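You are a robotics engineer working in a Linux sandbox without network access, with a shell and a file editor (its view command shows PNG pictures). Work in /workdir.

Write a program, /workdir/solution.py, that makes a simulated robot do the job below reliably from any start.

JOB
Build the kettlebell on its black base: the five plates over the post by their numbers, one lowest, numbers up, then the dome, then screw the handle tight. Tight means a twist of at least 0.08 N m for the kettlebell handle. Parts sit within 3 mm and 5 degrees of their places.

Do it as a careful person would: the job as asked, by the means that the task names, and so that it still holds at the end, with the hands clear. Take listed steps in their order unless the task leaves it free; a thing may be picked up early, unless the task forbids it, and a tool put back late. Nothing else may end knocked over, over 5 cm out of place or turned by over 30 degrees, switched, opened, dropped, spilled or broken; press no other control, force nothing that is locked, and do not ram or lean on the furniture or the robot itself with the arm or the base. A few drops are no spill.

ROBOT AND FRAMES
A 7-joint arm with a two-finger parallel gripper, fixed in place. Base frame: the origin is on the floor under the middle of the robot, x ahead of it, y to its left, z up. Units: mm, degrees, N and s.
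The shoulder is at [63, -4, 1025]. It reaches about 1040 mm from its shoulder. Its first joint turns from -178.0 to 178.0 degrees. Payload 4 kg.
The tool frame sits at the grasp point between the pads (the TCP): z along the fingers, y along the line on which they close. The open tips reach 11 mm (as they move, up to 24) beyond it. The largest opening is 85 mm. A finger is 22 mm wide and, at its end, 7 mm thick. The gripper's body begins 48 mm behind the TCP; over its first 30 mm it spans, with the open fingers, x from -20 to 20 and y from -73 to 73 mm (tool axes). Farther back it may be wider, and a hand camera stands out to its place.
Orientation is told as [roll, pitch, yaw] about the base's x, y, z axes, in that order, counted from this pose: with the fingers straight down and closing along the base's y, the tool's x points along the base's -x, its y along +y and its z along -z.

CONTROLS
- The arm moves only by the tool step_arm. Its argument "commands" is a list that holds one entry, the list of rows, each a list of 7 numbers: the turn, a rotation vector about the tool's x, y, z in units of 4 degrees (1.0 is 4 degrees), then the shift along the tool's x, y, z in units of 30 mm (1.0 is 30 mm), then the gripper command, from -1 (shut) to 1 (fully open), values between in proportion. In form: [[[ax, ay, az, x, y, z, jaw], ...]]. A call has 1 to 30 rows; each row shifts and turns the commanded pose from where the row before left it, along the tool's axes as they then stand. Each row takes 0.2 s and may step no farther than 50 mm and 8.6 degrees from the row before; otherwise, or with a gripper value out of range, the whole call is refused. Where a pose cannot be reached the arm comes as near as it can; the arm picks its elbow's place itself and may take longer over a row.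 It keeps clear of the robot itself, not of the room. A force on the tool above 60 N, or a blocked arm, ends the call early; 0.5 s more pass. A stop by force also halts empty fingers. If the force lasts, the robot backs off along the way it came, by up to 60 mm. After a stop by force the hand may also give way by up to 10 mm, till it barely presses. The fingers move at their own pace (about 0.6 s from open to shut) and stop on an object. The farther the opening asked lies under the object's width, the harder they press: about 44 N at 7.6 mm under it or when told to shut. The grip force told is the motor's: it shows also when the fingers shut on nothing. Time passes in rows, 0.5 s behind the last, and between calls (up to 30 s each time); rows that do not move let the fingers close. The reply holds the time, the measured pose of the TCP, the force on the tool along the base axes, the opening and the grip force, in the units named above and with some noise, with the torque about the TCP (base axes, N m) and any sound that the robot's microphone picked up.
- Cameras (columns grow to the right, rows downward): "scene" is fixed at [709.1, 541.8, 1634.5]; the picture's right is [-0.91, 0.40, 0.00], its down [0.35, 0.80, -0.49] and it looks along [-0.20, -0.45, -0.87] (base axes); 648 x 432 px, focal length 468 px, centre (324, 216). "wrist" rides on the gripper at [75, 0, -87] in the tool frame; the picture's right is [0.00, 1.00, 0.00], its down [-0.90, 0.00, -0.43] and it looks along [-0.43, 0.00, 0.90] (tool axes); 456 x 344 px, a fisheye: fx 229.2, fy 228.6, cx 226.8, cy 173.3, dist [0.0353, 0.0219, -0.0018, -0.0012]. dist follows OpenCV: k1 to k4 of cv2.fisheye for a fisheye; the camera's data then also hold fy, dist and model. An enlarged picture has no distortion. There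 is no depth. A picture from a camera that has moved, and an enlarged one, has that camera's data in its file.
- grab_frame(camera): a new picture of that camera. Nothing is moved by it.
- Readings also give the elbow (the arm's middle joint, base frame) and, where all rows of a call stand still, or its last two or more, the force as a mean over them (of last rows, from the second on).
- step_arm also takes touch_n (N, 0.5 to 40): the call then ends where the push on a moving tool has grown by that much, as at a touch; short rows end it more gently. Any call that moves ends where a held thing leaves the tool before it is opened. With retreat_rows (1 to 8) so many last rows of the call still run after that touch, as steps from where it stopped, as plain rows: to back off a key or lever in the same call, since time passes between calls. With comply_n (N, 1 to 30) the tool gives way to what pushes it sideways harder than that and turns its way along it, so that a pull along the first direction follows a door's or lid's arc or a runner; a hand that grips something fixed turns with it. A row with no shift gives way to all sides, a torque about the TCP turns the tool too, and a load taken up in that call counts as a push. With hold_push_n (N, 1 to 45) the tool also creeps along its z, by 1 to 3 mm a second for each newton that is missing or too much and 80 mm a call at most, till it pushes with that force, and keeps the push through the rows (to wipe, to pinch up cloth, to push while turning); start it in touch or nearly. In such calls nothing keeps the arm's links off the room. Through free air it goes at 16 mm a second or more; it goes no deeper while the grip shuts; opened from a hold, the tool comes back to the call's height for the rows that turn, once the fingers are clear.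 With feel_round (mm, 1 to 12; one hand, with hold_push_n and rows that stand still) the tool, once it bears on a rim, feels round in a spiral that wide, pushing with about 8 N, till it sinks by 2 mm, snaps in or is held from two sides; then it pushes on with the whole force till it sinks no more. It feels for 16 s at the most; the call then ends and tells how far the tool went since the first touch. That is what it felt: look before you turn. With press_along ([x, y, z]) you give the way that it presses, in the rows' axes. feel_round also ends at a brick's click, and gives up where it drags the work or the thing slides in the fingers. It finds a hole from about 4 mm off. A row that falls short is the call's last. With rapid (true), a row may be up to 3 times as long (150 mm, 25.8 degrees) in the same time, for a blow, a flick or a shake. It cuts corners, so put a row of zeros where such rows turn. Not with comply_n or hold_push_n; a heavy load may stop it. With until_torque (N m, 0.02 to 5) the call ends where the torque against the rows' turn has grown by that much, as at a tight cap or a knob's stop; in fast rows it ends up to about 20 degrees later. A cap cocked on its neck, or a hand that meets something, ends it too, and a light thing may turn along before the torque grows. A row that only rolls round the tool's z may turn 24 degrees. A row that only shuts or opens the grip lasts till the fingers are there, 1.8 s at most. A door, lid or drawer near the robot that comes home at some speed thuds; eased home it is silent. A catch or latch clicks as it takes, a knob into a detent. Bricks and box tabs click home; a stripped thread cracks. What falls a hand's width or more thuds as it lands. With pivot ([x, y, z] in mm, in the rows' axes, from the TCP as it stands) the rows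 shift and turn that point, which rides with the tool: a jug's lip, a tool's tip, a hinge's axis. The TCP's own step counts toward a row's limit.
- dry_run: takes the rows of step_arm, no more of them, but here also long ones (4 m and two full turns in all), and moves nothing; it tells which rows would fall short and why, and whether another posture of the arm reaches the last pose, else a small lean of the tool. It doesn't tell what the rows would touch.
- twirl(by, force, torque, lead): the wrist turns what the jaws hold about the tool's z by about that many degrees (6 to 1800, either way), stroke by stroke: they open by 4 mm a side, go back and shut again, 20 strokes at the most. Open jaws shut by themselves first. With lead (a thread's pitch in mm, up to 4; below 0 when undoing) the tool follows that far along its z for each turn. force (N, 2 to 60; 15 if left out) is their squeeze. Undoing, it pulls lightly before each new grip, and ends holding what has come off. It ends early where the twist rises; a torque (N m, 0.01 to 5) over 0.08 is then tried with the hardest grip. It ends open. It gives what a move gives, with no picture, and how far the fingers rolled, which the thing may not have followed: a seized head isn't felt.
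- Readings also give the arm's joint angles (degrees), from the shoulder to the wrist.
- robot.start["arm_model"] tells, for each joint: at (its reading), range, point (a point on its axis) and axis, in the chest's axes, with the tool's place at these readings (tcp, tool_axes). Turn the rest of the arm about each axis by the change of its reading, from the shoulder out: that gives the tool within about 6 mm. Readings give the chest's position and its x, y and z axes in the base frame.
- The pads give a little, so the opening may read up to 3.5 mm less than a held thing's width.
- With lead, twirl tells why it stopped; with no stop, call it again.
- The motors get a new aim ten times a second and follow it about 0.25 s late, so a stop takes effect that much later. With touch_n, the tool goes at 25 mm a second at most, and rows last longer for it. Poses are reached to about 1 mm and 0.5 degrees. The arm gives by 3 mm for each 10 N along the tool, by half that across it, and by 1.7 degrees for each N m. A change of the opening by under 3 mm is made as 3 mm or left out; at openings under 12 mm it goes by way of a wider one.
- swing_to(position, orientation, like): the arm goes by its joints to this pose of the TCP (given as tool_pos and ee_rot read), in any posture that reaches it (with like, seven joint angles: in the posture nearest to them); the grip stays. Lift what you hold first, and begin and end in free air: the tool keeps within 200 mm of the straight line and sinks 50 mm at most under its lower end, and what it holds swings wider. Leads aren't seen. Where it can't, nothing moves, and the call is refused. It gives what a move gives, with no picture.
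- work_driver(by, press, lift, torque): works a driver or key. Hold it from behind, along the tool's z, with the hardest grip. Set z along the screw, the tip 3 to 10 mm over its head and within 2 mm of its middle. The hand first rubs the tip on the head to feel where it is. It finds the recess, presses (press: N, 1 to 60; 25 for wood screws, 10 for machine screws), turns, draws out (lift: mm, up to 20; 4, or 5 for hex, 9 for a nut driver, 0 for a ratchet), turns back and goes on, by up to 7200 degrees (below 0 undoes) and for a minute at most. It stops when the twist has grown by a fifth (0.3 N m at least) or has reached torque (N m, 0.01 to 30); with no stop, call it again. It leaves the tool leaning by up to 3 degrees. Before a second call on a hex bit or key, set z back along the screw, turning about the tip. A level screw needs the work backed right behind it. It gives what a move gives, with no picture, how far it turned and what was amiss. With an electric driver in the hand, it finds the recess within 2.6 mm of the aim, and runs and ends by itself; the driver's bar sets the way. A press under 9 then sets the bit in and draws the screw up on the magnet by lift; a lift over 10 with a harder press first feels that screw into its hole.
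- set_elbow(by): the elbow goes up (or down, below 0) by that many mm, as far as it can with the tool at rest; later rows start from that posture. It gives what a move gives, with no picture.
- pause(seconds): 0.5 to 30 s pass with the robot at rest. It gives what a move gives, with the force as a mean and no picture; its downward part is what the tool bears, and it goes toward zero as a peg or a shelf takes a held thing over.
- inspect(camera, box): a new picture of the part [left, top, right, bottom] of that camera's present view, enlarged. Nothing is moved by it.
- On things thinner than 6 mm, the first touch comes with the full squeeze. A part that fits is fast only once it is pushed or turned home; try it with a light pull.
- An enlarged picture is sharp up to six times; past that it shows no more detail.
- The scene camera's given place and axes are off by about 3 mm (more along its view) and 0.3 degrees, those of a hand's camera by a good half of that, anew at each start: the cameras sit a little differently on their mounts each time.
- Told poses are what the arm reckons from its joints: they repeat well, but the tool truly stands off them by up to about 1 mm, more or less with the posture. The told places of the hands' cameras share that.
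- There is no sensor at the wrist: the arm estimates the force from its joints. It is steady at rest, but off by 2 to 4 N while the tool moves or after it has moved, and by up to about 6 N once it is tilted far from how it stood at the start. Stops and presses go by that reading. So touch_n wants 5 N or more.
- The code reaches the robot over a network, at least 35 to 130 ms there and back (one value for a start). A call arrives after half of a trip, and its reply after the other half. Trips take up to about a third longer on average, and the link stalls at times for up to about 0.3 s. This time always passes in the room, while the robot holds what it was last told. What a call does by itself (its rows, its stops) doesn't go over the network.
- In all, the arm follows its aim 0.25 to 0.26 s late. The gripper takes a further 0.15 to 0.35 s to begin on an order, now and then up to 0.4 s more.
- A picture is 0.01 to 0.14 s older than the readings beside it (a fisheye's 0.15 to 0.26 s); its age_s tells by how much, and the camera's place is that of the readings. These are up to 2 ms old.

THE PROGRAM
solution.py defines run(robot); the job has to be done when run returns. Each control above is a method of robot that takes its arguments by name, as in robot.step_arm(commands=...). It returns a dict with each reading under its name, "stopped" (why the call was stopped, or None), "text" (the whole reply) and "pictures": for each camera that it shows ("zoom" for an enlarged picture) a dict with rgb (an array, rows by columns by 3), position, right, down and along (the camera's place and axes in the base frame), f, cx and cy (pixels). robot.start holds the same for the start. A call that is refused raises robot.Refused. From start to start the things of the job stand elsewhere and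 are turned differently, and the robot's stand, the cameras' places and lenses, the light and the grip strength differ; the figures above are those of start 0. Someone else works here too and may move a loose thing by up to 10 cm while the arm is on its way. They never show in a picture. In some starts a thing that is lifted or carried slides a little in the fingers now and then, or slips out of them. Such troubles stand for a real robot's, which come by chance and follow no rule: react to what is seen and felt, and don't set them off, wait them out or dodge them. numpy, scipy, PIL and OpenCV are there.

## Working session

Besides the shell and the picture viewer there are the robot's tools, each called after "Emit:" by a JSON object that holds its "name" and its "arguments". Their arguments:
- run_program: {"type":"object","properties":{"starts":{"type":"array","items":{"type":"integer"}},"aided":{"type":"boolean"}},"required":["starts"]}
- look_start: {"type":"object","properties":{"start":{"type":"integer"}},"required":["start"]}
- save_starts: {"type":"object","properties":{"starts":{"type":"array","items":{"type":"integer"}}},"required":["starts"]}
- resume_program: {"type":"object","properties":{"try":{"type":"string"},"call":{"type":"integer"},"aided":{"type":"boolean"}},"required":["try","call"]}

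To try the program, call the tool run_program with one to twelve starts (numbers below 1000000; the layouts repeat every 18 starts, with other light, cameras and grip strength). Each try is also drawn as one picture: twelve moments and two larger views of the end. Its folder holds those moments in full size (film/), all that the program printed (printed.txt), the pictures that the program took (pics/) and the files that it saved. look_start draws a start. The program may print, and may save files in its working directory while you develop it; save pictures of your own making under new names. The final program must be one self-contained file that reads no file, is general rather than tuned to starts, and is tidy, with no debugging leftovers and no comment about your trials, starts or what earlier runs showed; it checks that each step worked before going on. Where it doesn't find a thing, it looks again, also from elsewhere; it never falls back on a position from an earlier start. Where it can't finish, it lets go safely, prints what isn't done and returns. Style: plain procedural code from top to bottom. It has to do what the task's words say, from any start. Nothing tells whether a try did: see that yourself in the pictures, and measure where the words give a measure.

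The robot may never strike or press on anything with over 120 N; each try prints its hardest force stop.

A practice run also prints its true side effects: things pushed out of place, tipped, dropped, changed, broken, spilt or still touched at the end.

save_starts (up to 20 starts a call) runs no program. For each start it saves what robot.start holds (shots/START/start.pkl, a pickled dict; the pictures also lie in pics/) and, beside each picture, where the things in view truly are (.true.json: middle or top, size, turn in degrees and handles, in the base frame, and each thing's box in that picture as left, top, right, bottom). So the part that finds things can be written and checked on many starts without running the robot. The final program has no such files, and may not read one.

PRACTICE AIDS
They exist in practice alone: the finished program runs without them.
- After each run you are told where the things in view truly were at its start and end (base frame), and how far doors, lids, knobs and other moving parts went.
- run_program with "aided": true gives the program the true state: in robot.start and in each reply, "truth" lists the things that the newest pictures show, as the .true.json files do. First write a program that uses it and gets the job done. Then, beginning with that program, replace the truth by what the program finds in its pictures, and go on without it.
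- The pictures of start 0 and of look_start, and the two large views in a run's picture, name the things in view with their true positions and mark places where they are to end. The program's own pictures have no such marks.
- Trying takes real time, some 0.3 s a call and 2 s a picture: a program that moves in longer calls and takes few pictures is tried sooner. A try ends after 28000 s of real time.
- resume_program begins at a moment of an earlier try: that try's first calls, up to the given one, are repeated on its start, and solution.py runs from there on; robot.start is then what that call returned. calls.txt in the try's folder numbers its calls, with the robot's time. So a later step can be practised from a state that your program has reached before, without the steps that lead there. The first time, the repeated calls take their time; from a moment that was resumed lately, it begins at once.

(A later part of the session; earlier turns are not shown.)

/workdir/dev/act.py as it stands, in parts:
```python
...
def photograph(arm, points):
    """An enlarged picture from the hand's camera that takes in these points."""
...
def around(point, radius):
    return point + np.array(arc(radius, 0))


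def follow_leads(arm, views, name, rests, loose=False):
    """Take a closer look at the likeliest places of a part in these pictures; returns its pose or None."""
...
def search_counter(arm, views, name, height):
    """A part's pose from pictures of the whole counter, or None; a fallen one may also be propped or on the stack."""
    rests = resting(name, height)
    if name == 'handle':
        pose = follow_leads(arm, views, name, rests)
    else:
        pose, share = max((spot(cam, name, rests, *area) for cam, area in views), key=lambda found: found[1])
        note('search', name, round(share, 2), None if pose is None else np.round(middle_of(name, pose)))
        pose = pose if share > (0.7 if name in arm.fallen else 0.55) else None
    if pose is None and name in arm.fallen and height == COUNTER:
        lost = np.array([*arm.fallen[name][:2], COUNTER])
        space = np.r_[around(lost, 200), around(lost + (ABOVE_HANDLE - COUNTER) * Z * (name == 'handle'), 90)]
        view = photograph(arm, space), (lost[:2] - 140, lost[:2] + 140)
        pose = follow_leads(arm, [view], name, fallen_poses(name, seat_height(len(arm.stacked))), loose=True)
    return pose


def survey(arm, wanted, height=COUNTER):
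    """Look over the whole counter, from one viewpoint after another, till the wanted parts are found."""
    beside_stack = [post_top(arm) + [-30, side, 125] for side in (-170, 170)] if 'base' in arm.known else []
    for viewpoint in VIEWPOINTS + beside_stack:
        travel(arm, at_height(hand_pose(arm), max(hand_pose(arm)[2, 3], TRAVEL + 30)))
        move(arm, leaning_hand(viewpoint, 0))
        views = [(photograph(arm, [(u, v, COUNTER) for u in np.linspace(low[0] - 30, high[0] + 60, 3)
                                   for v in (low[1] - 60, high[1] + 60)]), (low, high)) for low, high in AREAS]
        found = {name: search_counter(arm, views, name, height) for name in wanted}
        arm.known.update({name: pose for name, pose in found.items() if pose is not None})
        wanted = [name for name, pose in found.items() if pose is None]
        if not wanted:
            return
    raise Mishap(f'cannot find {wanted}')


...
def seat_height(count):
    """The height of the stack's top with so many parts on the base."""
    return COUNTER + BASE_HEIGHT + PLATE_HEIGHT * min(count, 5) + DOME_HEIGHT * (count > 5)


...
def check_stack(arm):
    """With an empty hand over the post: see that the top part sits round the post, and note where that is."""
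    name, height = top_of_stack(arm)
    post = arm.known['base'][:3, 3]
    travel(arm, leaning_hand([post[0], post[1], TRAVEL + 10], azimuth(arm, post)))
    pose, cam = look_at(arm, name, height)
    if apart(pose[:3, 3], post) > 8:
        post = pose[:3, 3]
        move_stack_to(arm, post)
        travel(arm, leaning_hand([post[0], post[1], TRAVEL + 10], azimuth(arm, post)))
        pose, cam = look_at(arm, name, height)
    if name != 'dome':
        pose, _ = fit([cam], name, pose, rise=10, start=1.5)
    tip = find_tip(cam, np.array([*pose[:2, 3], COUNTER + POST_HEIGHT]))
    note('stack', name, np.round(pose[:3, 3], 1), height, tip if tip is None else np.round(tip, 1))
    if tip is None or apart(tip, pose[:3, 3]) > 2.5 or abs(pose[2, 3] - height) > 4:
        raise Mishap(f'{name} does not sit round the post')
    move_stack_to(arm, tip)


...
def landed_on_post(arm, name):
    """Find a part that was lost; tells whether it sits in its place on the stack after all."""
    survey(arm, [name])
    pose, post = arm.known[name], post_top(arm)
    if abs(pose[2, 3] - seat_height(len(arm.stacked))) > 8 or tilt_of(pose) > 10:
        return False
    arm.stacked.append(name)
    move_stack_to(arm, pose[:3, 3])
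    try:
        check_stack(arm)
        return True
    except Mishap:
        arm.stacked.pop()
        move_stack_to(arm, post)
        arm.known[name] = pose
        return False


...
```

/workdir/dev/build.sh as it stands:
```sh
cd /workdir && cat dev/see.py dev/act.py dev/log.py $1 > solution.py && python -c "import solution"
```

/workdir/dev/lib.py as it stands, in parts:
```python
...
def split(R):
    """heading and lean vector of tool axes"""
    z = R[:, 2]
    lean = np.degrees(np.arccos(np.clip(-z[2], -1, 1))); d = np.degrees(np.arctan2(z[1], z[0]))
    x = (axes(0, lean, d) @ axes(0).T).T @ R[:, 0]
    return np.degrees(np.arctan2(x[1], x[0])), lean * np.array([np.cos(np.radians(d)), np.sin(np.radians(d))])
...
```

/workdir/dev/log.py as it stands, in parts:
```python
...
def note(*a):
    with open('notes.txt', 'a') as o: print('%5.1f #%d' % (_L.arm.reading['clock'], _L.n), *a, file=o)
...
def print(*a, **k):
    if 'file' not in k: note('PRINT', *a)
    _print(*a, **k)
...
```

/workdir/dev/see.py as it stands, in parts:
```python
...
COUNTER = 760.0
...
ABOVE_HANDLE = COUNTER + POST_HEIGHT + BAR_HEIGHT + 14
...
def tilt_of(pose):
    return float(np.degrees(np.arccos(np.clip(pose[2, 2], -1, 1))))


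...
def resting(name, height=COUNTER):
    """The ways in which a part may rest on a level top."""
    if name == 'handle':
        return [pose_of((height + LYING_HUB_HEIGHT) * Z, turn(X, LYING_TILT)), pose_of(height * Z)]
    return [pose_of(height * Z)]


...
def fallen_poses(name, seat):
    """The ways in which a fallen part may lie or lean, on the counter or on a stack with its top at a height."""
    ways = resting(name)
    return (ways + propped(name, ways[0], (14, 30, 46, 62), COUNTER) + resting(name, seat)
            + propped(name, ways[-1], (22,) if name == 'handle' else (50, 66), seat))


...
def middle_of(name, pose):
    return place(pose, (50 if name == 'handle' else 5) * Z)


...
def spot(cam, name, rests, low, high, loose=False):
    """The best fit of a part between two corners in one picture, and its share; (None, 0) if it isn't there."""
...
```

Emit:
{"name": "run_program", "arguments": {"starts": [100,101,102,103,104,105,106,107,108], "aided": true}}

```text
start 100: the program ran to its end; ended at 541 s after 306 calls; force stops 0; side effects: none; picture: runs/037_start100/film.png
truly, at the start (base frame, mm): kettlebell base middle [681.0, 183.0, 816.0], turned -153.0 degrees; red weight plate middle [511.0, 75.0, 765.0], turned -96.0 degrees; orange weight plate middle [528.0, 395.0, 765.0], turned 36.0 degrees; yellow weight plate middle [505.0, -154.0, 765.0], turned 139.0 degrees; green weight plate middle [694.0, 343.0, 765.0], turned -83.0 degrees; blue weight plate middle [484.0, 224.0, 765.0], turned -91.0 degrees; kettlebell dome middle [650.0, 27.0, 773.0], turned 157.0 degrees; kettlebell handle middle [742.0, -112.0, 813.0], turned 0.0 degrees
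truly, at the end (base frame, mm): red weight plate middle [680.0, 183.0, 787.0], turned -74.0 degrees; orange weight plate middle [680.0, 183.0, 797.0], turned -74.0 degrees; yellow weight plate middle [681.0, 184.0, 807.0], turned 105.0 degrees; green weight plate middle [680.0, 183.0, 817.0], turned -74.0 degrees; blue weight plate middle [681.0, 183.0, 827.0], turned -74.0 degrees; kettlebell dome middle [679.0, 184.0, 845.0], turned 170.0 degrees; kettlebell handle middle [680.0, 184.0, 911.0], turned 12.0 degrees
truly, parts that move: top left drawer unit drawer slides from 0 (shut) to 455 (open) mm: 0 at the start, 0 to 0 on the way, 0 at the end; second left drawer unit drawer slides from 0 (shut) to 455 (open) mm: 0 at the start, 0 to 0 on the way, 0 at the end; dial turns from 0 (shut) to 355 (open) degrees: 0 at the start, 0 to 0 on the way, 0 at the end; third left drawer unit drawer slides from 0 (shut) to 455 (open) mm: 0 at the start, 0 to 0 on the way, 0 at the end; left counter cupboard door turns from 0 (shut) to 108 (open) degrees: 0 at the start, 0 to 0 on the way, 0 at the end
The kettlebell is built.

start 101: the program ran to its end; ended at 600 s after 327 calls; force stops 0; side effects: none; picture: runs/037_start101/film.png
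truly, at the start (base frame, mm): kettlebell base middle [616.0, 135.0, 816.0], turned -101.0 degrees; red weight plate middle [449.0, 54.0, 765.0], turned 32.0 degrees; orange weight plate middle [441.0, 325.0, 765.0], turned -97.0 degrees; yellow weight plate middle [465.0, -151.0, 765.0], turned -139.0 degrees; green weight plate middle [645.0, 322.0, 765.0], turned 5.0 degrees; blue weight plate middle [434.0, 196.0, 765.0], turned -92.0 degrees; kettlebell dome middle [635.0, -4.0, 773.0], turned -88.0 degrees; kettlebell handle middle [647.0, -133.0, 776.0], turned 2.0 degrees
truly, at the end (base frame, mm): red weight plate middle [615.0, 135.0, 787.0], turned 103.0 degrees; orange weight plate middle [615.0, 135.0, 797.0], turned -77.0 degrees; yellow weight plate middle [615.0, 135.0, 807.0], turned -77.0 degrees; green weight plate middle [614.0, 134.0, 817.0], turned -77.0 degrees; blue weight plate middle [615.0, 135.0, 827.0], turned -77.0 degrees; kettlebell dome middle [614.0, 135.0, 845.0], turned -72.0 degrees; kettlebell handle middle [615.0, 135.0, 911.0], turned -92.0 degrees
truly, parts that move: top left drawer unit drawer slides from 0 (shut) to 455 (open) mm: 0 at the start, 0 to 0 on the way, 0 at the end; second left drawer unit drawer slides from 0 (shut) to 455 (open) mm: 0 at the start, 0 to 0 on the way, 0 at the end; third left drawer unit drawer slides from 0 (shut) to 455 (open) mm: 0 at the start, 0 to 0 on the way, 0 at the end
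The kettlebell is built.

start 102: the program ran to its end; ended at 578 s after 315 calls; force stops 0; side effects: none; picture: runs/037_start102/film.png
truly, at the start (base frame, mm): kettlebell base middle [598.0, 200.0, 816.0], turned -88.0 degrees; red weight plate middle [484.0, 73.0, 765.0], turned -86.0 degrees; orange weight plate middle [445.0, 354.0, 765.0], turned 103.0 degrees; yellow weight plate middle [450.0, -100.0, 765.0], turned 173.0 degrees; green weight plate middle [610.0, 344.0, 765.0], turned 76.0 degrees; blue weight plate middle [460.0, 211.0, 765.0], turned 173.0 degrees; kettlebell dome middle [625.0, 54.0, 773.0], turned 174.0 degrees; kettlebell handle middle [601.0, -93.0, 776.0], turned 108.0 degrees; tea tin middle [852.0, 72.0, 1216.0], turned -80.0 degrees; lid middle [852.0, 72.0, 1267.0], turned -80.0 degrees
truly, at the end (base frame, mm): kettlebell base middle [599.0, 199.0, 816.0], turned -89.0 degrees; red weight plate middle [598.0, 199.0, 787.0], turned -71.0 degrees; orange weight plate middle [599.0, 200.0, 797.0], turned 109.0 degrees; yellow weight plate middle [599.0, 199.0, 807.0], turned -71.0 degrees; green weight plate middle [599.0, 199.0, 817.0], turned 108.0 degrees; blue weight plate middle [599.0, 200.0, 827.0], turned 110.0 degrees; kettlebell dome middle [599.0, 200.0, 845.0], turned -172.0 degrees; kettlebell handle middle [599.0, 199.0, 911.0], turned -165.0 degrees
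truly, parts that move: top left drawer unit drawer slides from 0 (shut) to 455 (open) mm: 0 at the start, 0 to 0 on the way, 0 at the end; second left drawer unit drawer slides from 0 (shut) to 455 (open) mm: 0 at the start, 0 to 0 on the way, 0 at the end; dial turns from 0 (shut) to 355 (open) degrees: 0 at the start, 0 to 0 on the way, 0 at the end; third left drawer unit drawer slides from 0 (shut) to 455 (open) mm: 0 at the start, 0 to 0 on the way, 0 at the end
The kettlebell is built.

start 103: the program ran to its end; ended at 690 s after 370 calls; force stops 0; side effects: none; picture: runs/037_start103/film.png
truly, at the start (base frame, mm): kettlebell base middle [686.0, 75.0, 816.0], turned -96.0 degrees; red weight plate middle [506.0, 3.0, 765.0], turned 95.0 degrees; orange weight plate middle [555.0, 299.0, 765.0], turned -85.0 degrees; yellow weight plate middle [534.0, -238.0, 765.0], turned -46.0 degrees; green weight plate middle [709.0, 256.0, 765.0], turned 80.0 degrees; blue weight plate middle [550.0, 156.0, 765.0], turned 81.0 degrees; kettlebell dome middle [657.0, -41.0, 773.0], turned 1.0 degrees; kettlebell handle middle [710.0, -219.0, 776.0], turned 47.0 degrees
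truly, at the end (base frame, mm): kettlebell base middle [687.0, 74.0, 816.0], turned -97.0 degrees; red weight plate middle [687.0, 74.0, 787.0], turned 95.0 degrees; orange weight plate middle [688.0, 74.0, 797.0], turned -85.0 degrees; yellow weight plate middle [688.0, 74.0, 807.0], turned -84.0 degrees; green weight plate middle [687.0, 75.0, 817.0], turned 96.0 degrees; blue weight plate middle [688.0, 74.0, 827.0], turned 95.0 degrees; kettlebell dome middle [687.0, 75.0, 845.0], turned 6.0 degrees; kettlebell handle middle [687.0, 74.0, 911.0], turned 2.0 degrees
truly, parts that move: top left drawer unit drawer slides from 0 (shut) to 455 (open) mm: 0 at the start, 0 to 0 on the way, 0 at the end; second left drawer unit drawer slides from 0 (shut) to 455 (open) mm: 0 at the start, 0 to 0 on the way, 0 at the end; third left drawer unit drawer slides from 0 (shut) to 455 (open) mm: 0 at the start, 0 to 0 on the way, 0 at the end; left counter cupboard door turns from 0 (shut) to 108 (open) degrees: 0 at the start, 0 to 0 on the way, 0 at the end
stack plate 5: 5 does not sit round the post
stack plate 5: the part slipped out of the fingers
start the handle on its thread: the part slipped out of the fingers
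The kettlebell is built.

start 104: the program ran to its end; ended at 597 s after 322 calls; force stops 0; side effects: none; picture: runs/037_start104/film.png
truly, at the start (base frame, mm): kettlebell base middle [730.0, 87.0, 816.0], turned 121.0 degrees; red weight plate middle [546.0, -64.0, 765.0], turned -104.0 degrees; orange weight plate middle [532.0, 307.0, 765.0], turned -97.0 degrees; yellow weight plate middle [565.0, -252.0, 765.0], turned -17.0 degrees; green weight plate middle [696.0, 255.0, 765.0], turned 21.0 degrees; blue weight plate middle [542.0, 96.0, 765.0], turned -84.0 degrees; kettlebell dome middle [719.0, -59.0, 773.0], turned -10.0 degrees; kettlebell handle middle [726.0, -170.0, 776.0], turned -160.0 degrees
truly, at the end (base frame, mm): kettlebell base middle [730.0, 87.0, 816.0], turned 120.0 degrees; red weight plate middle [730.0, 87.0, 787.0], turned -83.0 degrees; orange weight plate middle [730.0, 87.0, 797.0], turned -83.0 degrees; yellow weight plate middle [729.0, 87.0, 807.0], turned 97.0 degrees; green weight plate middle [730.0, 88.0, 817.0], turned -83.0 degrees; blue weight plate middle [730.0, 87.0, 827.0], turned -88.0 degrees; kettlebell dome middle [729.0, 87.0, 845.0], turned 6.0 degrees; kettlebell handle middle [730.0, 87.0, 911.0], turned -178.0 degrees
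truly, parts that move: top left drawer unit drawer slides from 0 (shut) to 455 (open) mm: 0 at the start, 0 to 0 on the way, 0 at the end; second left drawer unit drawer slides from 0 (shut) to 455 (open) mm: 0 at the start, 0 to 0 on the way, 0 at the end; third left drawer unit drawer slides from 0 (shut) to 455 (open) mm: 0 at the start, 0 to 0 on the way, 0 at the end; left counter cupboard door turns from 0 (shut) to 108 (open) degrees: 0 at the start, 0 to 0 on the way, 0 at the end
stack plate 2: 2 is not under the fingers
The kettlebell is built.

start 105: the program ran to its end; ended at 567 s after 322 calls; force stops 0; side effects: none; picture: runs/037_start105/film.png
truly, at the start (base frame, mm): kettlebell base middle [687.0, 166.0, 816.0], turned 20.0 degrees; red weight plate middle [530.0, 66.0, 765.0], turned 99.0 degrees; orange weight plate middle [485.0, 350.0, 765.0], turned -93.0 degrees; yellow weight plate middle [503.0, -99.0, 765.0], turned -38.0 degrees; green weight plate middle [622.0, 304.0, 765.0], turned -93.0 degrees; blue weight plate middle [479.0, 226.0, 765.0], turned 3.0 degrees; kettlebell dome middle [680.0, 37.0, 773.0], turned -92.0 degrees; kettlebell handle middle [676.0, -101.0, 776.0], turned 165.0 degrees; top left drawer unit drawer middle [639.0, 200.0, 648.0], slid to 0.0 (shut 0.0, open 455.0); kitchen timer middle [892.0, 232.0, 1177.0], turned -90.0 degrees; dial middle [892.0, 232.0, 1208.0], turned to 0.0 degrees (shut 0.0, open 355.0)
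truly, at the end (base frame, mm): red weight plate middle [688.0, 166.0, 787.0], turned 104.0 degrees; orange weight plate middle [687.0, 166.0, 797.0], turned -76.0 degrees; yellow weight plate middle [688.0, 166.0, 807.0], turned -75.0 degrees; green weight plate middle [687.0, 166.0, 817.0], turned -76.0 degrees; blue weight plate middle [688.0, 167.0, 827.0], turned -76.0 degrees; kettlebell dome middle [687.0, 167.0, 845.0], turned -81.0 degrees; kettlebell handle middle [687.0, 166.0, 911.0], turned -171.0 degrees
truly, parts that move: top left drawer unit drawer slides from 0 (shut) to 455 (open) mm: 0 at the start, 0 to 0 on the way, 0 at the end; dial turns from 0 (shut) to 355 (open) degrees: 0 at the start, 0 to 0 on the way, 0 at the end; spray bottle trigger turns from 0 (shut) to 20 (open) degrees: -0 at the start, -0 to -0 on the way, -0 at the end
The kettlebell is built.

start 106: the program ran to its end; ended at 641 s after 367 calls; force stops 0; side effects: none; picture: runs/037_start106/film.png
truly, at the start (base frame, mm): kettlebell base middle [675.0, 175.0, 816.0], turned -87.0 degrees; red weight plate middle [510.0, 70.0, 765.0], turned -26.0 degrees; orange weight plate middle [485.0, 397.0, 765.0], turned -156.0 degrees; yellow weight plate middle [478.0, -142.0, 765.0], turned -143.0 degrees; green weight plate middle [670.0, 361.0, 765.0], turned -68.0 degrees; blue weight plate middle [509.0, 212.0, 765.0], turned 4.0 degrees; kettlebell dome middle [661.0, 26.0, 773.0], turned 120.0 degrees; kettlebell handle middle [646.0, -136.0, 776.0], turned -170.0 degrees; top left drawer unit drawer middle [639.0, 200.0, 648.0], slid to 0.0 (shut 0.0, open 455.0)
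truly, at the end (base frame, mm): kettlebell base middle [675.0, 175.0, 816.0], turned -88.0 degrees; red weight plate middle [674.0, 174.0, 787.0], turned -77.0 degrees; orange weight plate middle [675.0, 174.0, 797.0], turned 105.0 degrees; yellow weight plate middle [676.0, 174.0, 807.0], turned -74.0 degrees; green weight plate middle [675.0, 174.0, 817.0], turned -76.0 degrees; blue weight plate middle [675.0, 175.0, 827.0], turned -75.0 degrees; kettlebell dome middle [675.0, 175.0, 845.0], turned 132.0 degrees; kettlebell handle middle [675.0, 175.0, 911.0], turned -172.0 degrees
truly, parts that move: top left drawer unit drawer slides from 0 (shut) to 455 (open) mm: 0 at the start, 0 to 0 on the way, 0 at the end; second left drawer unit drawer slides from 0 (shut) to 455 (open) mm: 0 at the start, 0 to 0 on the way, 0 at the end; third left drawer unit drawer slides from 0 (shut) to 455 (open) mm: 0 at the start, 0 to 0 on the way, 0 at the end; left counter cupboard door turns from 0 (shut) to 108 (open) degrees: 0 at the start, 0 to 0 on the way, 0 at the end; spray bottle trigger turns from 0 (shut) to 20 (open) degrees: -0 at the start, -0 to -0 on the way, -0 at the end
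The kettlebell is built.

start 107: the program ran to its end; ended at 573 s after 326 calls; force stops 0; side effects: none; picture: runs/037_start107/film.png
truly, at the start (base frame, mm): kettlebell base middle [714.0, 180.0, 816.0], turned -84.0 degrees; red weight plate middle [544.0, 78.0, 765.0], turned -123.0 degrees; orange weight plate middle [565.0, 409.0, 765.0], turned 72.0 degrees; yellow weight plate middle [529.0, -140.0, 765.0], turned -93.0 degrees; green weight plate middle [729.0, 348.0, 765.0], turned -99.0 degrees; blue weight plate middle [552.0, 252.0, 765.0], turned -77.0 degrees; kettlebell dome middle [718.0, 46.0, 773.0], turned -113.0 degrees; kettlebell handle middle [689.0, -129.0, 776.0], turned 117.0 degrees
truly, at the end (base frame, mm): red weight plate middle [713.0, 180.0, 787.0], turned -75.0 degrees; orange weight plate middle [714.0, 180.0, 797.0], turned 104.0 degrees; yellow weight plate middle [714.0, 179.0, 807.0], turned -75.0 degrees; green weight plate middle [712.0, 179.0, 817.0], turned -76.0 degrees; blue weight plate middle [714.0, 179.0, 827.0], turned -76.0 degrees; kettlebell dome middle [713.0, 179.0, 845.0], turned -102.0 degrees; kettlebell handle middle [713.0, 179.0, 911.0], turned -167.0 degrees
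truly, parts that move: top left drawer unit drawer slides from 0 (shut) to 455 (open) mm: 0 at the start, 0 to 0 on the way, 0 at the end; second left drawer unit drawer slides from 0 (shut) to 455 (open) mm: 0 at the start, 0 to 0 on the way, 0 at the end; dial turns from 0 (shut) to 355 (open) degrees: 0 at the start, 0 to 0 on the way, 0 at the end; third left drawer unit drawer slides from 0 (shut) to 455 (open) mm: 0 at the start, 0 to 0 on the way, 0 at the end; left counter cupboard door turns from 0 (shut) to 108 (open) degrees: 0 at the start, 0 to 0 on the way, 0 at the end
The kettlebell is built.

start 108: the program ran to its end; ended at 569 s after 331 calls; force stops 0; side effects: none; picture: runs/037_start108/film.png
truly, at the start (base frame, mm): kettlebell base middle [674.0, 41.0, 816.0], turned 17.0 degrees; red weight plate middle [540.0, -15.0, 765.0], turned -79.0 degrees; orange weight plate middle [535.0, 317.0, 765.0], turned -15.0 degrees; yellow weight plate middle [550.0, -184.0, 765.0], turned -102.0 degrees; green weight plate middle [681.0, 318.0, 765.0], turned 94.0 degrees; blue weight plate middle [625.0, 182.0, 765.0], turned 1.0 degrees; kettlebell dome middle [687.0, -85.0, 773.0], turned -179.0 degrees; kettlebell handle middle [759.0, -201.0, 776.0], turned 159.0 degrees
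truly, at the end (base frame, mm): red weight plate middle [674.0, 42.0, 787.0], turned -87.0 degrees; orange weight plate middle [674.0, 42.0, 797.0], turned -87.0 degrees; yellow weight plate middle [673.0, 41.0, 807.0], turned -87.0 degrees; green weight plate middle [674.0, 42.0, 817.0], turned 93.0 degrees; blue weight plate middle [673.0, 42.0, 827.0], turned -87.0 degrees; kettlebell dome middle [673.0, 42.0, 845.0], turned -169.0 degrees; kettlebell handle middle [674.0, 41.0, 911.0], turned 178.0 degrees
truly, parts that move: top left drawer unit drawer slides from 0 (shut) to 455 (open) mm: 0 at the start, 0 to 0 on the way, 0 at the end; second left drawer unit drawer slides from 0 (shut) to 455 (open) mm: 0 at the start, 0 to 0 on the way, 0 at the end; third left drawer unit drawer slides from 0 (shut) to 455 (open) mm: 0 at the start, 0 to 0 on the way, 0 at the end
The kettlebell is built.
```

```bash
cd /workdir; grep -B12 -A32 "does not sit" runs/037_start103/notes.txt | cut -c1-150; python dev/stats.py '037*'; cat runs/037*/moves.txt | grep -o "\['.*\]$" | sed 's/[0-9.]\+/N/g' | sort | uniq -c | sort -rn | cut -c1-200 | head; grep -h slide runs/037*/notes.txt | awk '$4>1.5 || $5>4'
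```

```text
194.5 #33 touch 5 -0.4
195.9 #33 grip 5 34.1 34.0 [-0.1 -0.5  0.6]
199.4 #34 held 5 0.95 [-0.4  0.9  0.7] [ 0.3 -1.3  0.5]
199.4 #34 slide 0.8 1.4
199.4 #35 look 4 25 0.8 (array([686.5,  73.4, 816. ]), 0)
205.2 #36 held 5 0.96 [0.  0.3 0. ] [-0.1  1.1 -0.3]
205.2 #36 tip 0.91
205.2 #36 aim [687.3  73.2 873. ] [ 0.2 -0.4 14.4] 1.3
211.0 #36 down -1.4 [1.5, -1.3, -3.6]
215.2 #37 look 5 25 0.81 (array([686.8,  73.8, 827. ]), 0)
215.2 #37 tip 0.95
215.2 #37 stack 5 [686.9  73.7 826.5] 822.0 [687.4  73.  873. ]
215.2 #37 PRINT stack plate 5: 5 does not sit round the post
220.8 #39 search 5 0.43 [731.  71. 765.]
220.8 #41 lead 5 [687.  74. 827.] True 0.73 (array([685.4,  74.1, 827.9]), 0)
220.8 #42 lead 5 [647.  70. 869.] True 0.67 (array([685.2,  74. , 828. ]), 1)
220.8 #43 lead 5 [719.  74. 776.] True 0.76 (array([686.1,  74.2, 826.7]), 0)
256.1 #44 look 5 25 0.76 (array([686.5,  73.7, 826.9]), 0)
256.1 #44 tip 0.95
256.1 #44 stack 5 [687.   73.5 827.5] 822.0 [687.5  72.7 873. ]
258.4 #45 look 5 25 0.85 (array([687.1,  73.6, 829.9]), 6)
258.4 #45 choice 5 0 stack 34 6.4
261.4 #46 free 5 0.8 [687.4  73.5 828.1] 2.1
261.4 #46 close 5 0.8 [687.4  73.5 828.1]
268.2 #46 touch 5 -1.0
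269.6 #46 grip 5 34.1 34.0 [-0.3  0.3 -0.3]
271.0 #46 PRINT stack plate 5: the part slipped out of the fingers
277.3 #48 search 5 0.42 [731.  84. 765.]
277.3 #50 lead 5 [687.  73. 827.] True 0.75 (array([686.6,  72.5, 826.9]), 0)
277.3 #51 lead 5 [715.  73. 788.] True 0.77 (array([686.3,  72.5, 827.3]), 1)
277.3 #52 lead 5 [647.  69. 869.] True 0.68 (array([685. ,  72.3, 829. ]), 1)
312.6 #53 look 5 25 0.84 (array([687.2,  73. , 827. ]), 0)
312.6 #53 tip 0.93
312.6 #53 stack 5 [686.9  72.7 825.4] 822.0 [687.6  73.  873. ]
314.6 #54 look dome 25 0.95 (array([658.2, -42.1, 764.3]), 0)
314.6 #54 choice dome 28 stack 0 14.3
316.4 #55 free dome 0.96 [658.3 -42.7 763.8] 1.4
316.4 #55 close dome 0.97 [658.1 -42.7 764.4]
324.5 #55 touch dome 0.4
325.9 #55 grip dome 40.3 40.5 [-0.6 -0.5  2.9]
330.2 #56 held dome 0.99 [-0.5  1.  -0.4] [-1.8 -0.2  3.6]
330.2 #56 slide -0.0 0.4
330.2 #57 look 5 25 0.78 (array([687.4,  72. , 826.7]), 0)
335.6 #58 held dome 0.98 [0.3 0.1 0.6] [ 1.4 -0.5 -3.3]
335.6 #58 tip 0.77
close dome             n=  9 med 0.98  low: 0.95(037/107#39) 0.96(037/101#39) 0.97(037/102#39)
close handle           n= 27 med 0.86  low: 0.74(037/103#61) 0.75(037/101#51) 0.75(037/103#67)
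close plate            n= 47 med 0.96  low: 0.18(037/104#15) 0.80(037/103#46) 0.91(037/107#27)
down                   n= 54 med -0.70  low: -6.20(037/106#12) -5.10(037/104#40) -2.70(037/106#31)
free dome              n=  9 med 0.97  low: 0.94(037/107#39) 0.95(037/101#39) 0.96(037/103#55)
free handle            n= 27 med 0.86  low: 0.74(037/103#61) 0.74(037/103#67) 0.75(037/101#51)
free plate             n= 47 med 0.96  low: 0.18(037/104#15) 0.80(037/103#46) 0.90(037/107#27)
held dome              n= 18 med 0.99  low: 0.96(037/107#42) 0.98(037/101#42) 0.98(037/103#58)
held handle            n=  8 med 0.90  low: 0.83(037/107#48) 0.84(037/108#48) 0.86(037/101#48)
held plate             n= 91 med 0.97  low: 0.88(037/107#24) 0.91(037/103#16) 0.92(037/103#10)
look base 25           n= 18 med 0.98  low: 0.94(037/103#11) 0.95(037/101#11) 0.95(037/107#11)
look dome 25           n= 27 med 0.89  low: 0.78(037/103#59) 0.80(037/103#71) 0.81(037/108#43)
look handle 25         n= 27 med 0.85  low: 0.69(037/103#60) 0.70(037/103#66) 0.75(037/100#44)
look plate 120         n=  1 med 0.88  low: 0.88(037/104#17)
look plate 25          n=167 med 0.87  low: 0.00(037/104#16) 0.67(037/100#41) 0.67(037/103#29)
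on the post            n= 18 med 0.90  low: 0.78(037/107#53) 0.79(037/107#54) 0.82(037/101#53)
over dome              n=  9 med 0.93  low: 0.72(037/107#52) 0.84(037/101#52) 0.84(037/103#74)
over handle            n=  9 med 0.91  low: 0.90(037/101#52) 0.90(037/103#74) 0.90(037/107#52)
search base            n=  9 med 0.88  low: 0.79(037/103#2) 0.83(037/107#2) 0.87(037/101#2)
search dome            n=  9 med 0.99  low: 0.91(037/101#2) 0.92(037/102#2) 0.98(037/107#2)
search plate           n= 47 med 0.76  low: 0.42(037/103#48) 0.43(037/103#39) 0.64(037/103#2)
set down               n= 17 med -0.80  low: -2.10(037/103#67) -1.60(037/107#45) -1.40(037/101#48)
tip free               n= 74 med 0.95  low: 0.93(037/100#25) 0.93(037/103#19) 0.93(037/103#53)
tip held               n= 55 med 0.91  low: 0.73(037/108#42) 0.77(037/103#58) 0.82(037/102#42)
touch dome             n=  9 med -0.40  low: -0.50(037/104#43) -0.50(037/106#40) -0.40(037/101#39)
touch handle           n= 27 med -0.80  low: -2.20(037/103#61) -2.00(037/103#67) -2.00(037/105#47)
touch plate            n= 46 med -0.30  low: -1.30(037/104#19) -1.10(037/106#34) -1.00(037/103#46)
138.6 #26 slide -1.8 4.8
135.1 #22 slide -2.6 5.0
```

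```bash
cd /workdir && python - <<'E'
import glob,re,numpy as np,collections
D=collections.defaultdict(list)
for f in glob.glob('runs/01[6-9]*/notes.txt')+glob.glob('runs/02[1-3]*/notes.txt')+glob.glob('runs/037*/notes.txt'):
    for l in open(f):
        w=l.split()
        if w[2]=='stack':
            m=re.search(r'\[([^\]]*)\] ([\d.]+)',l); z=float(m.group(1).split()[2]); D[w[3]].append((round(z-float(m.group(2)),1),f.split('/')[1][:3]+'/'+f.split('start')[1].split('/')[0]+w[1]))
for k,v in sorted(D.items()):
    v.sort(); a=np.array([x for x,_ in v]); print(k,len(v),'med',np.median(a),'sd',a.std().round(2),v[:2],v[-4:])
E
python dev/show.py /tmp/o.png 2 037_start103/c037:5 037_start103/c044:5; cat dev/show.py
```

```text
1 50 med -0.25 sd 0.51 [(-1.5, '016/65#11'), (-1.2, '016/66#11')] [(0.7, '016/62#11'), (0.7, '037/106#13'), (0.8, '016/64#15'), (0.9, '022/56#14')]
2 56 med -0.7 sd 0.5 [(-2.2, '019/89#15'), (-2.1, '037/100#19')] [(0.0, '018/78#45'), (0.1, '037/106#19'), (0.2, '018/77#31'), (0.2, '018/78#38')]
3 53 med -0.9 sd 0.46 [(-2.1, '016/65#19'), (-1.5, '016/68#23')] [(0.0, '018/78#60'), (0.1, '037/102#25'), (0.1, '037/106#25'), (0.5, '018/78#67')]
4 54 med -0.75 sd 0.44 [(-2.1, '016/71#23'), (-1.7, '016/65#24')] [(-0.1, '016/69#40'), (-0.1, '018/77#52'), (0.0, '018/80#56'), (0.2, '018/78#80')]
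5 43 med 1.3 sd 1.36 [(-1.0, '023/89#37'), (-0.8, '022/75#45')] [(3.4, '037/106#38'), (3.5, '023/82#50'), (4.5, '037/103#37'), (5.5, '037/103#44')]
base 57 med -0.3 sd 0.57 [(-1.1, '018/76#8'), (-1.0, '016/60#7')] [(0.8, '016/61#7'), (0.9, '016/62#7'), (1.2, '016/71#7'), (1.3, '037/107#7')]
dome 75 med 0.1 sd 0.28 [(-0.6, '016/65#32'), (-0.4, '016/65#38')] [(0.5, '022/78#65'), (0.6, '016/60#38'), (0.6, '016/64#39'), (0.8, '037/106#50')]
037_start103/c037:5 share from truth 0.82 [ 0.6 -1.1 -0. ] True eye [ 692.   73. 1041.]
037_start103/c044:5 share from truth 0.8 [ 0.5 -1.2 -0. ] True eye [ 692.   73. 1042.]
import sys; sys.path.insert(0,'/workdir/dev')
from ev import *
ims=[]
for a in sys.argv[3:]:
    f,n=a.split(':'); n=int(n) if n.isdigit() else n
    cam,d=lc('runs/%s.pkl'%f)
    im=np.clip(cam['rgb']*(150/np.percentile(cam['rgb'],80)),0,255).astype(np.uint8).copy()
    if n!='-' and tname(n) in d['truth']:
        p=tpose(d,n); im=draw(cam,n,p,im,k=1); q,s=best_fit([cam],n,p); print(a,'share from truth',round(s,2),np.round(q[:3,3]-p[:3,3],1),looks_right(cam,n,q), 'eye',np.round(cam['position']))
    ims.append(cv2.resize(im,(500,int(500*im.shape[0]/im.shape[1]))))
mont(sys.argv[1],ims,int(sys.argv[2]))
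```

View /tmp/o.png

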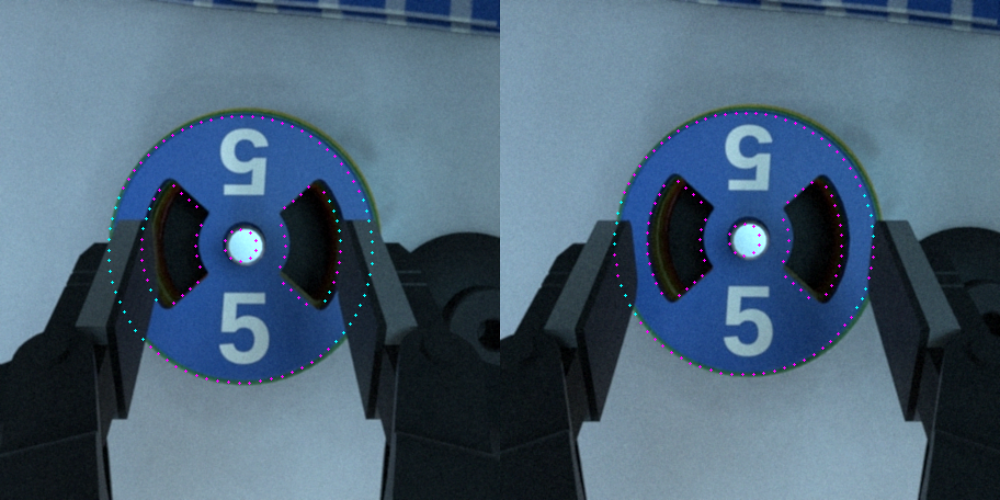

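```bash
cd /workdir && python - <<'E'
act=open('dev/act.py').read()
def rep(s,a,b):
    assert s.count(a)==1,(s.count(a),a)
    return s.replace(a,b)
a=act.index("    rests = resting(name, height)\n    if name == 'handle':"); b=act.index("def survey(")
act=act[:a]+'''    rests, loose = resting(name, height), name in arm.fallen and height == COUNTER
    if name != 'handle':
        pose, share = max((spot(cam, name, rests, *area) for cam, area in views), key=lambda found: found[1])
        note('search', name, round(share, 2), None if pose is None else np.round(middle_of(name, pose)))
        if share > (0.7 if loose else 0.55):
            return pose
    pose = follow_leads(arm, views, name, rests) if name == 'handle' or not loose else None
    if pose is None and loose:
        lost = np.array([*arm.fallen[name][:2], COUNTER])
        space = np.r_[around(lost, 200), around(lost + (ABOVE_HANDLE - COUNTER) * Z * (name == 'handle'), 90)]
        view = photograph(arm, space), (lost[:2] - 140, lost[:2] + 140)
        pose = follow_leads(arm, [view], name, fallen_poses(name, seat_height(len(arm.stacked))), loose=True)
    return pose


'''+act[b:]
act=rep(act,"abs(pose[2, 3] - height) > 4:","not -4 < pose[2, 3] - height < 7.5:")
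act=rep(act,"""    if abs(pose[2, 3] - seat_height(len(arm.stacked))) > 8 or tilt_of(pose) > 10:""","""    if abs(pose[2, 3] - seat_height(len(arm.stacked))) > 9 or tilt_of(pose) > 10:""")
open('dev/act.py','w').write(act)
E
sh dev/build.sh
```

```text
(no output)
```

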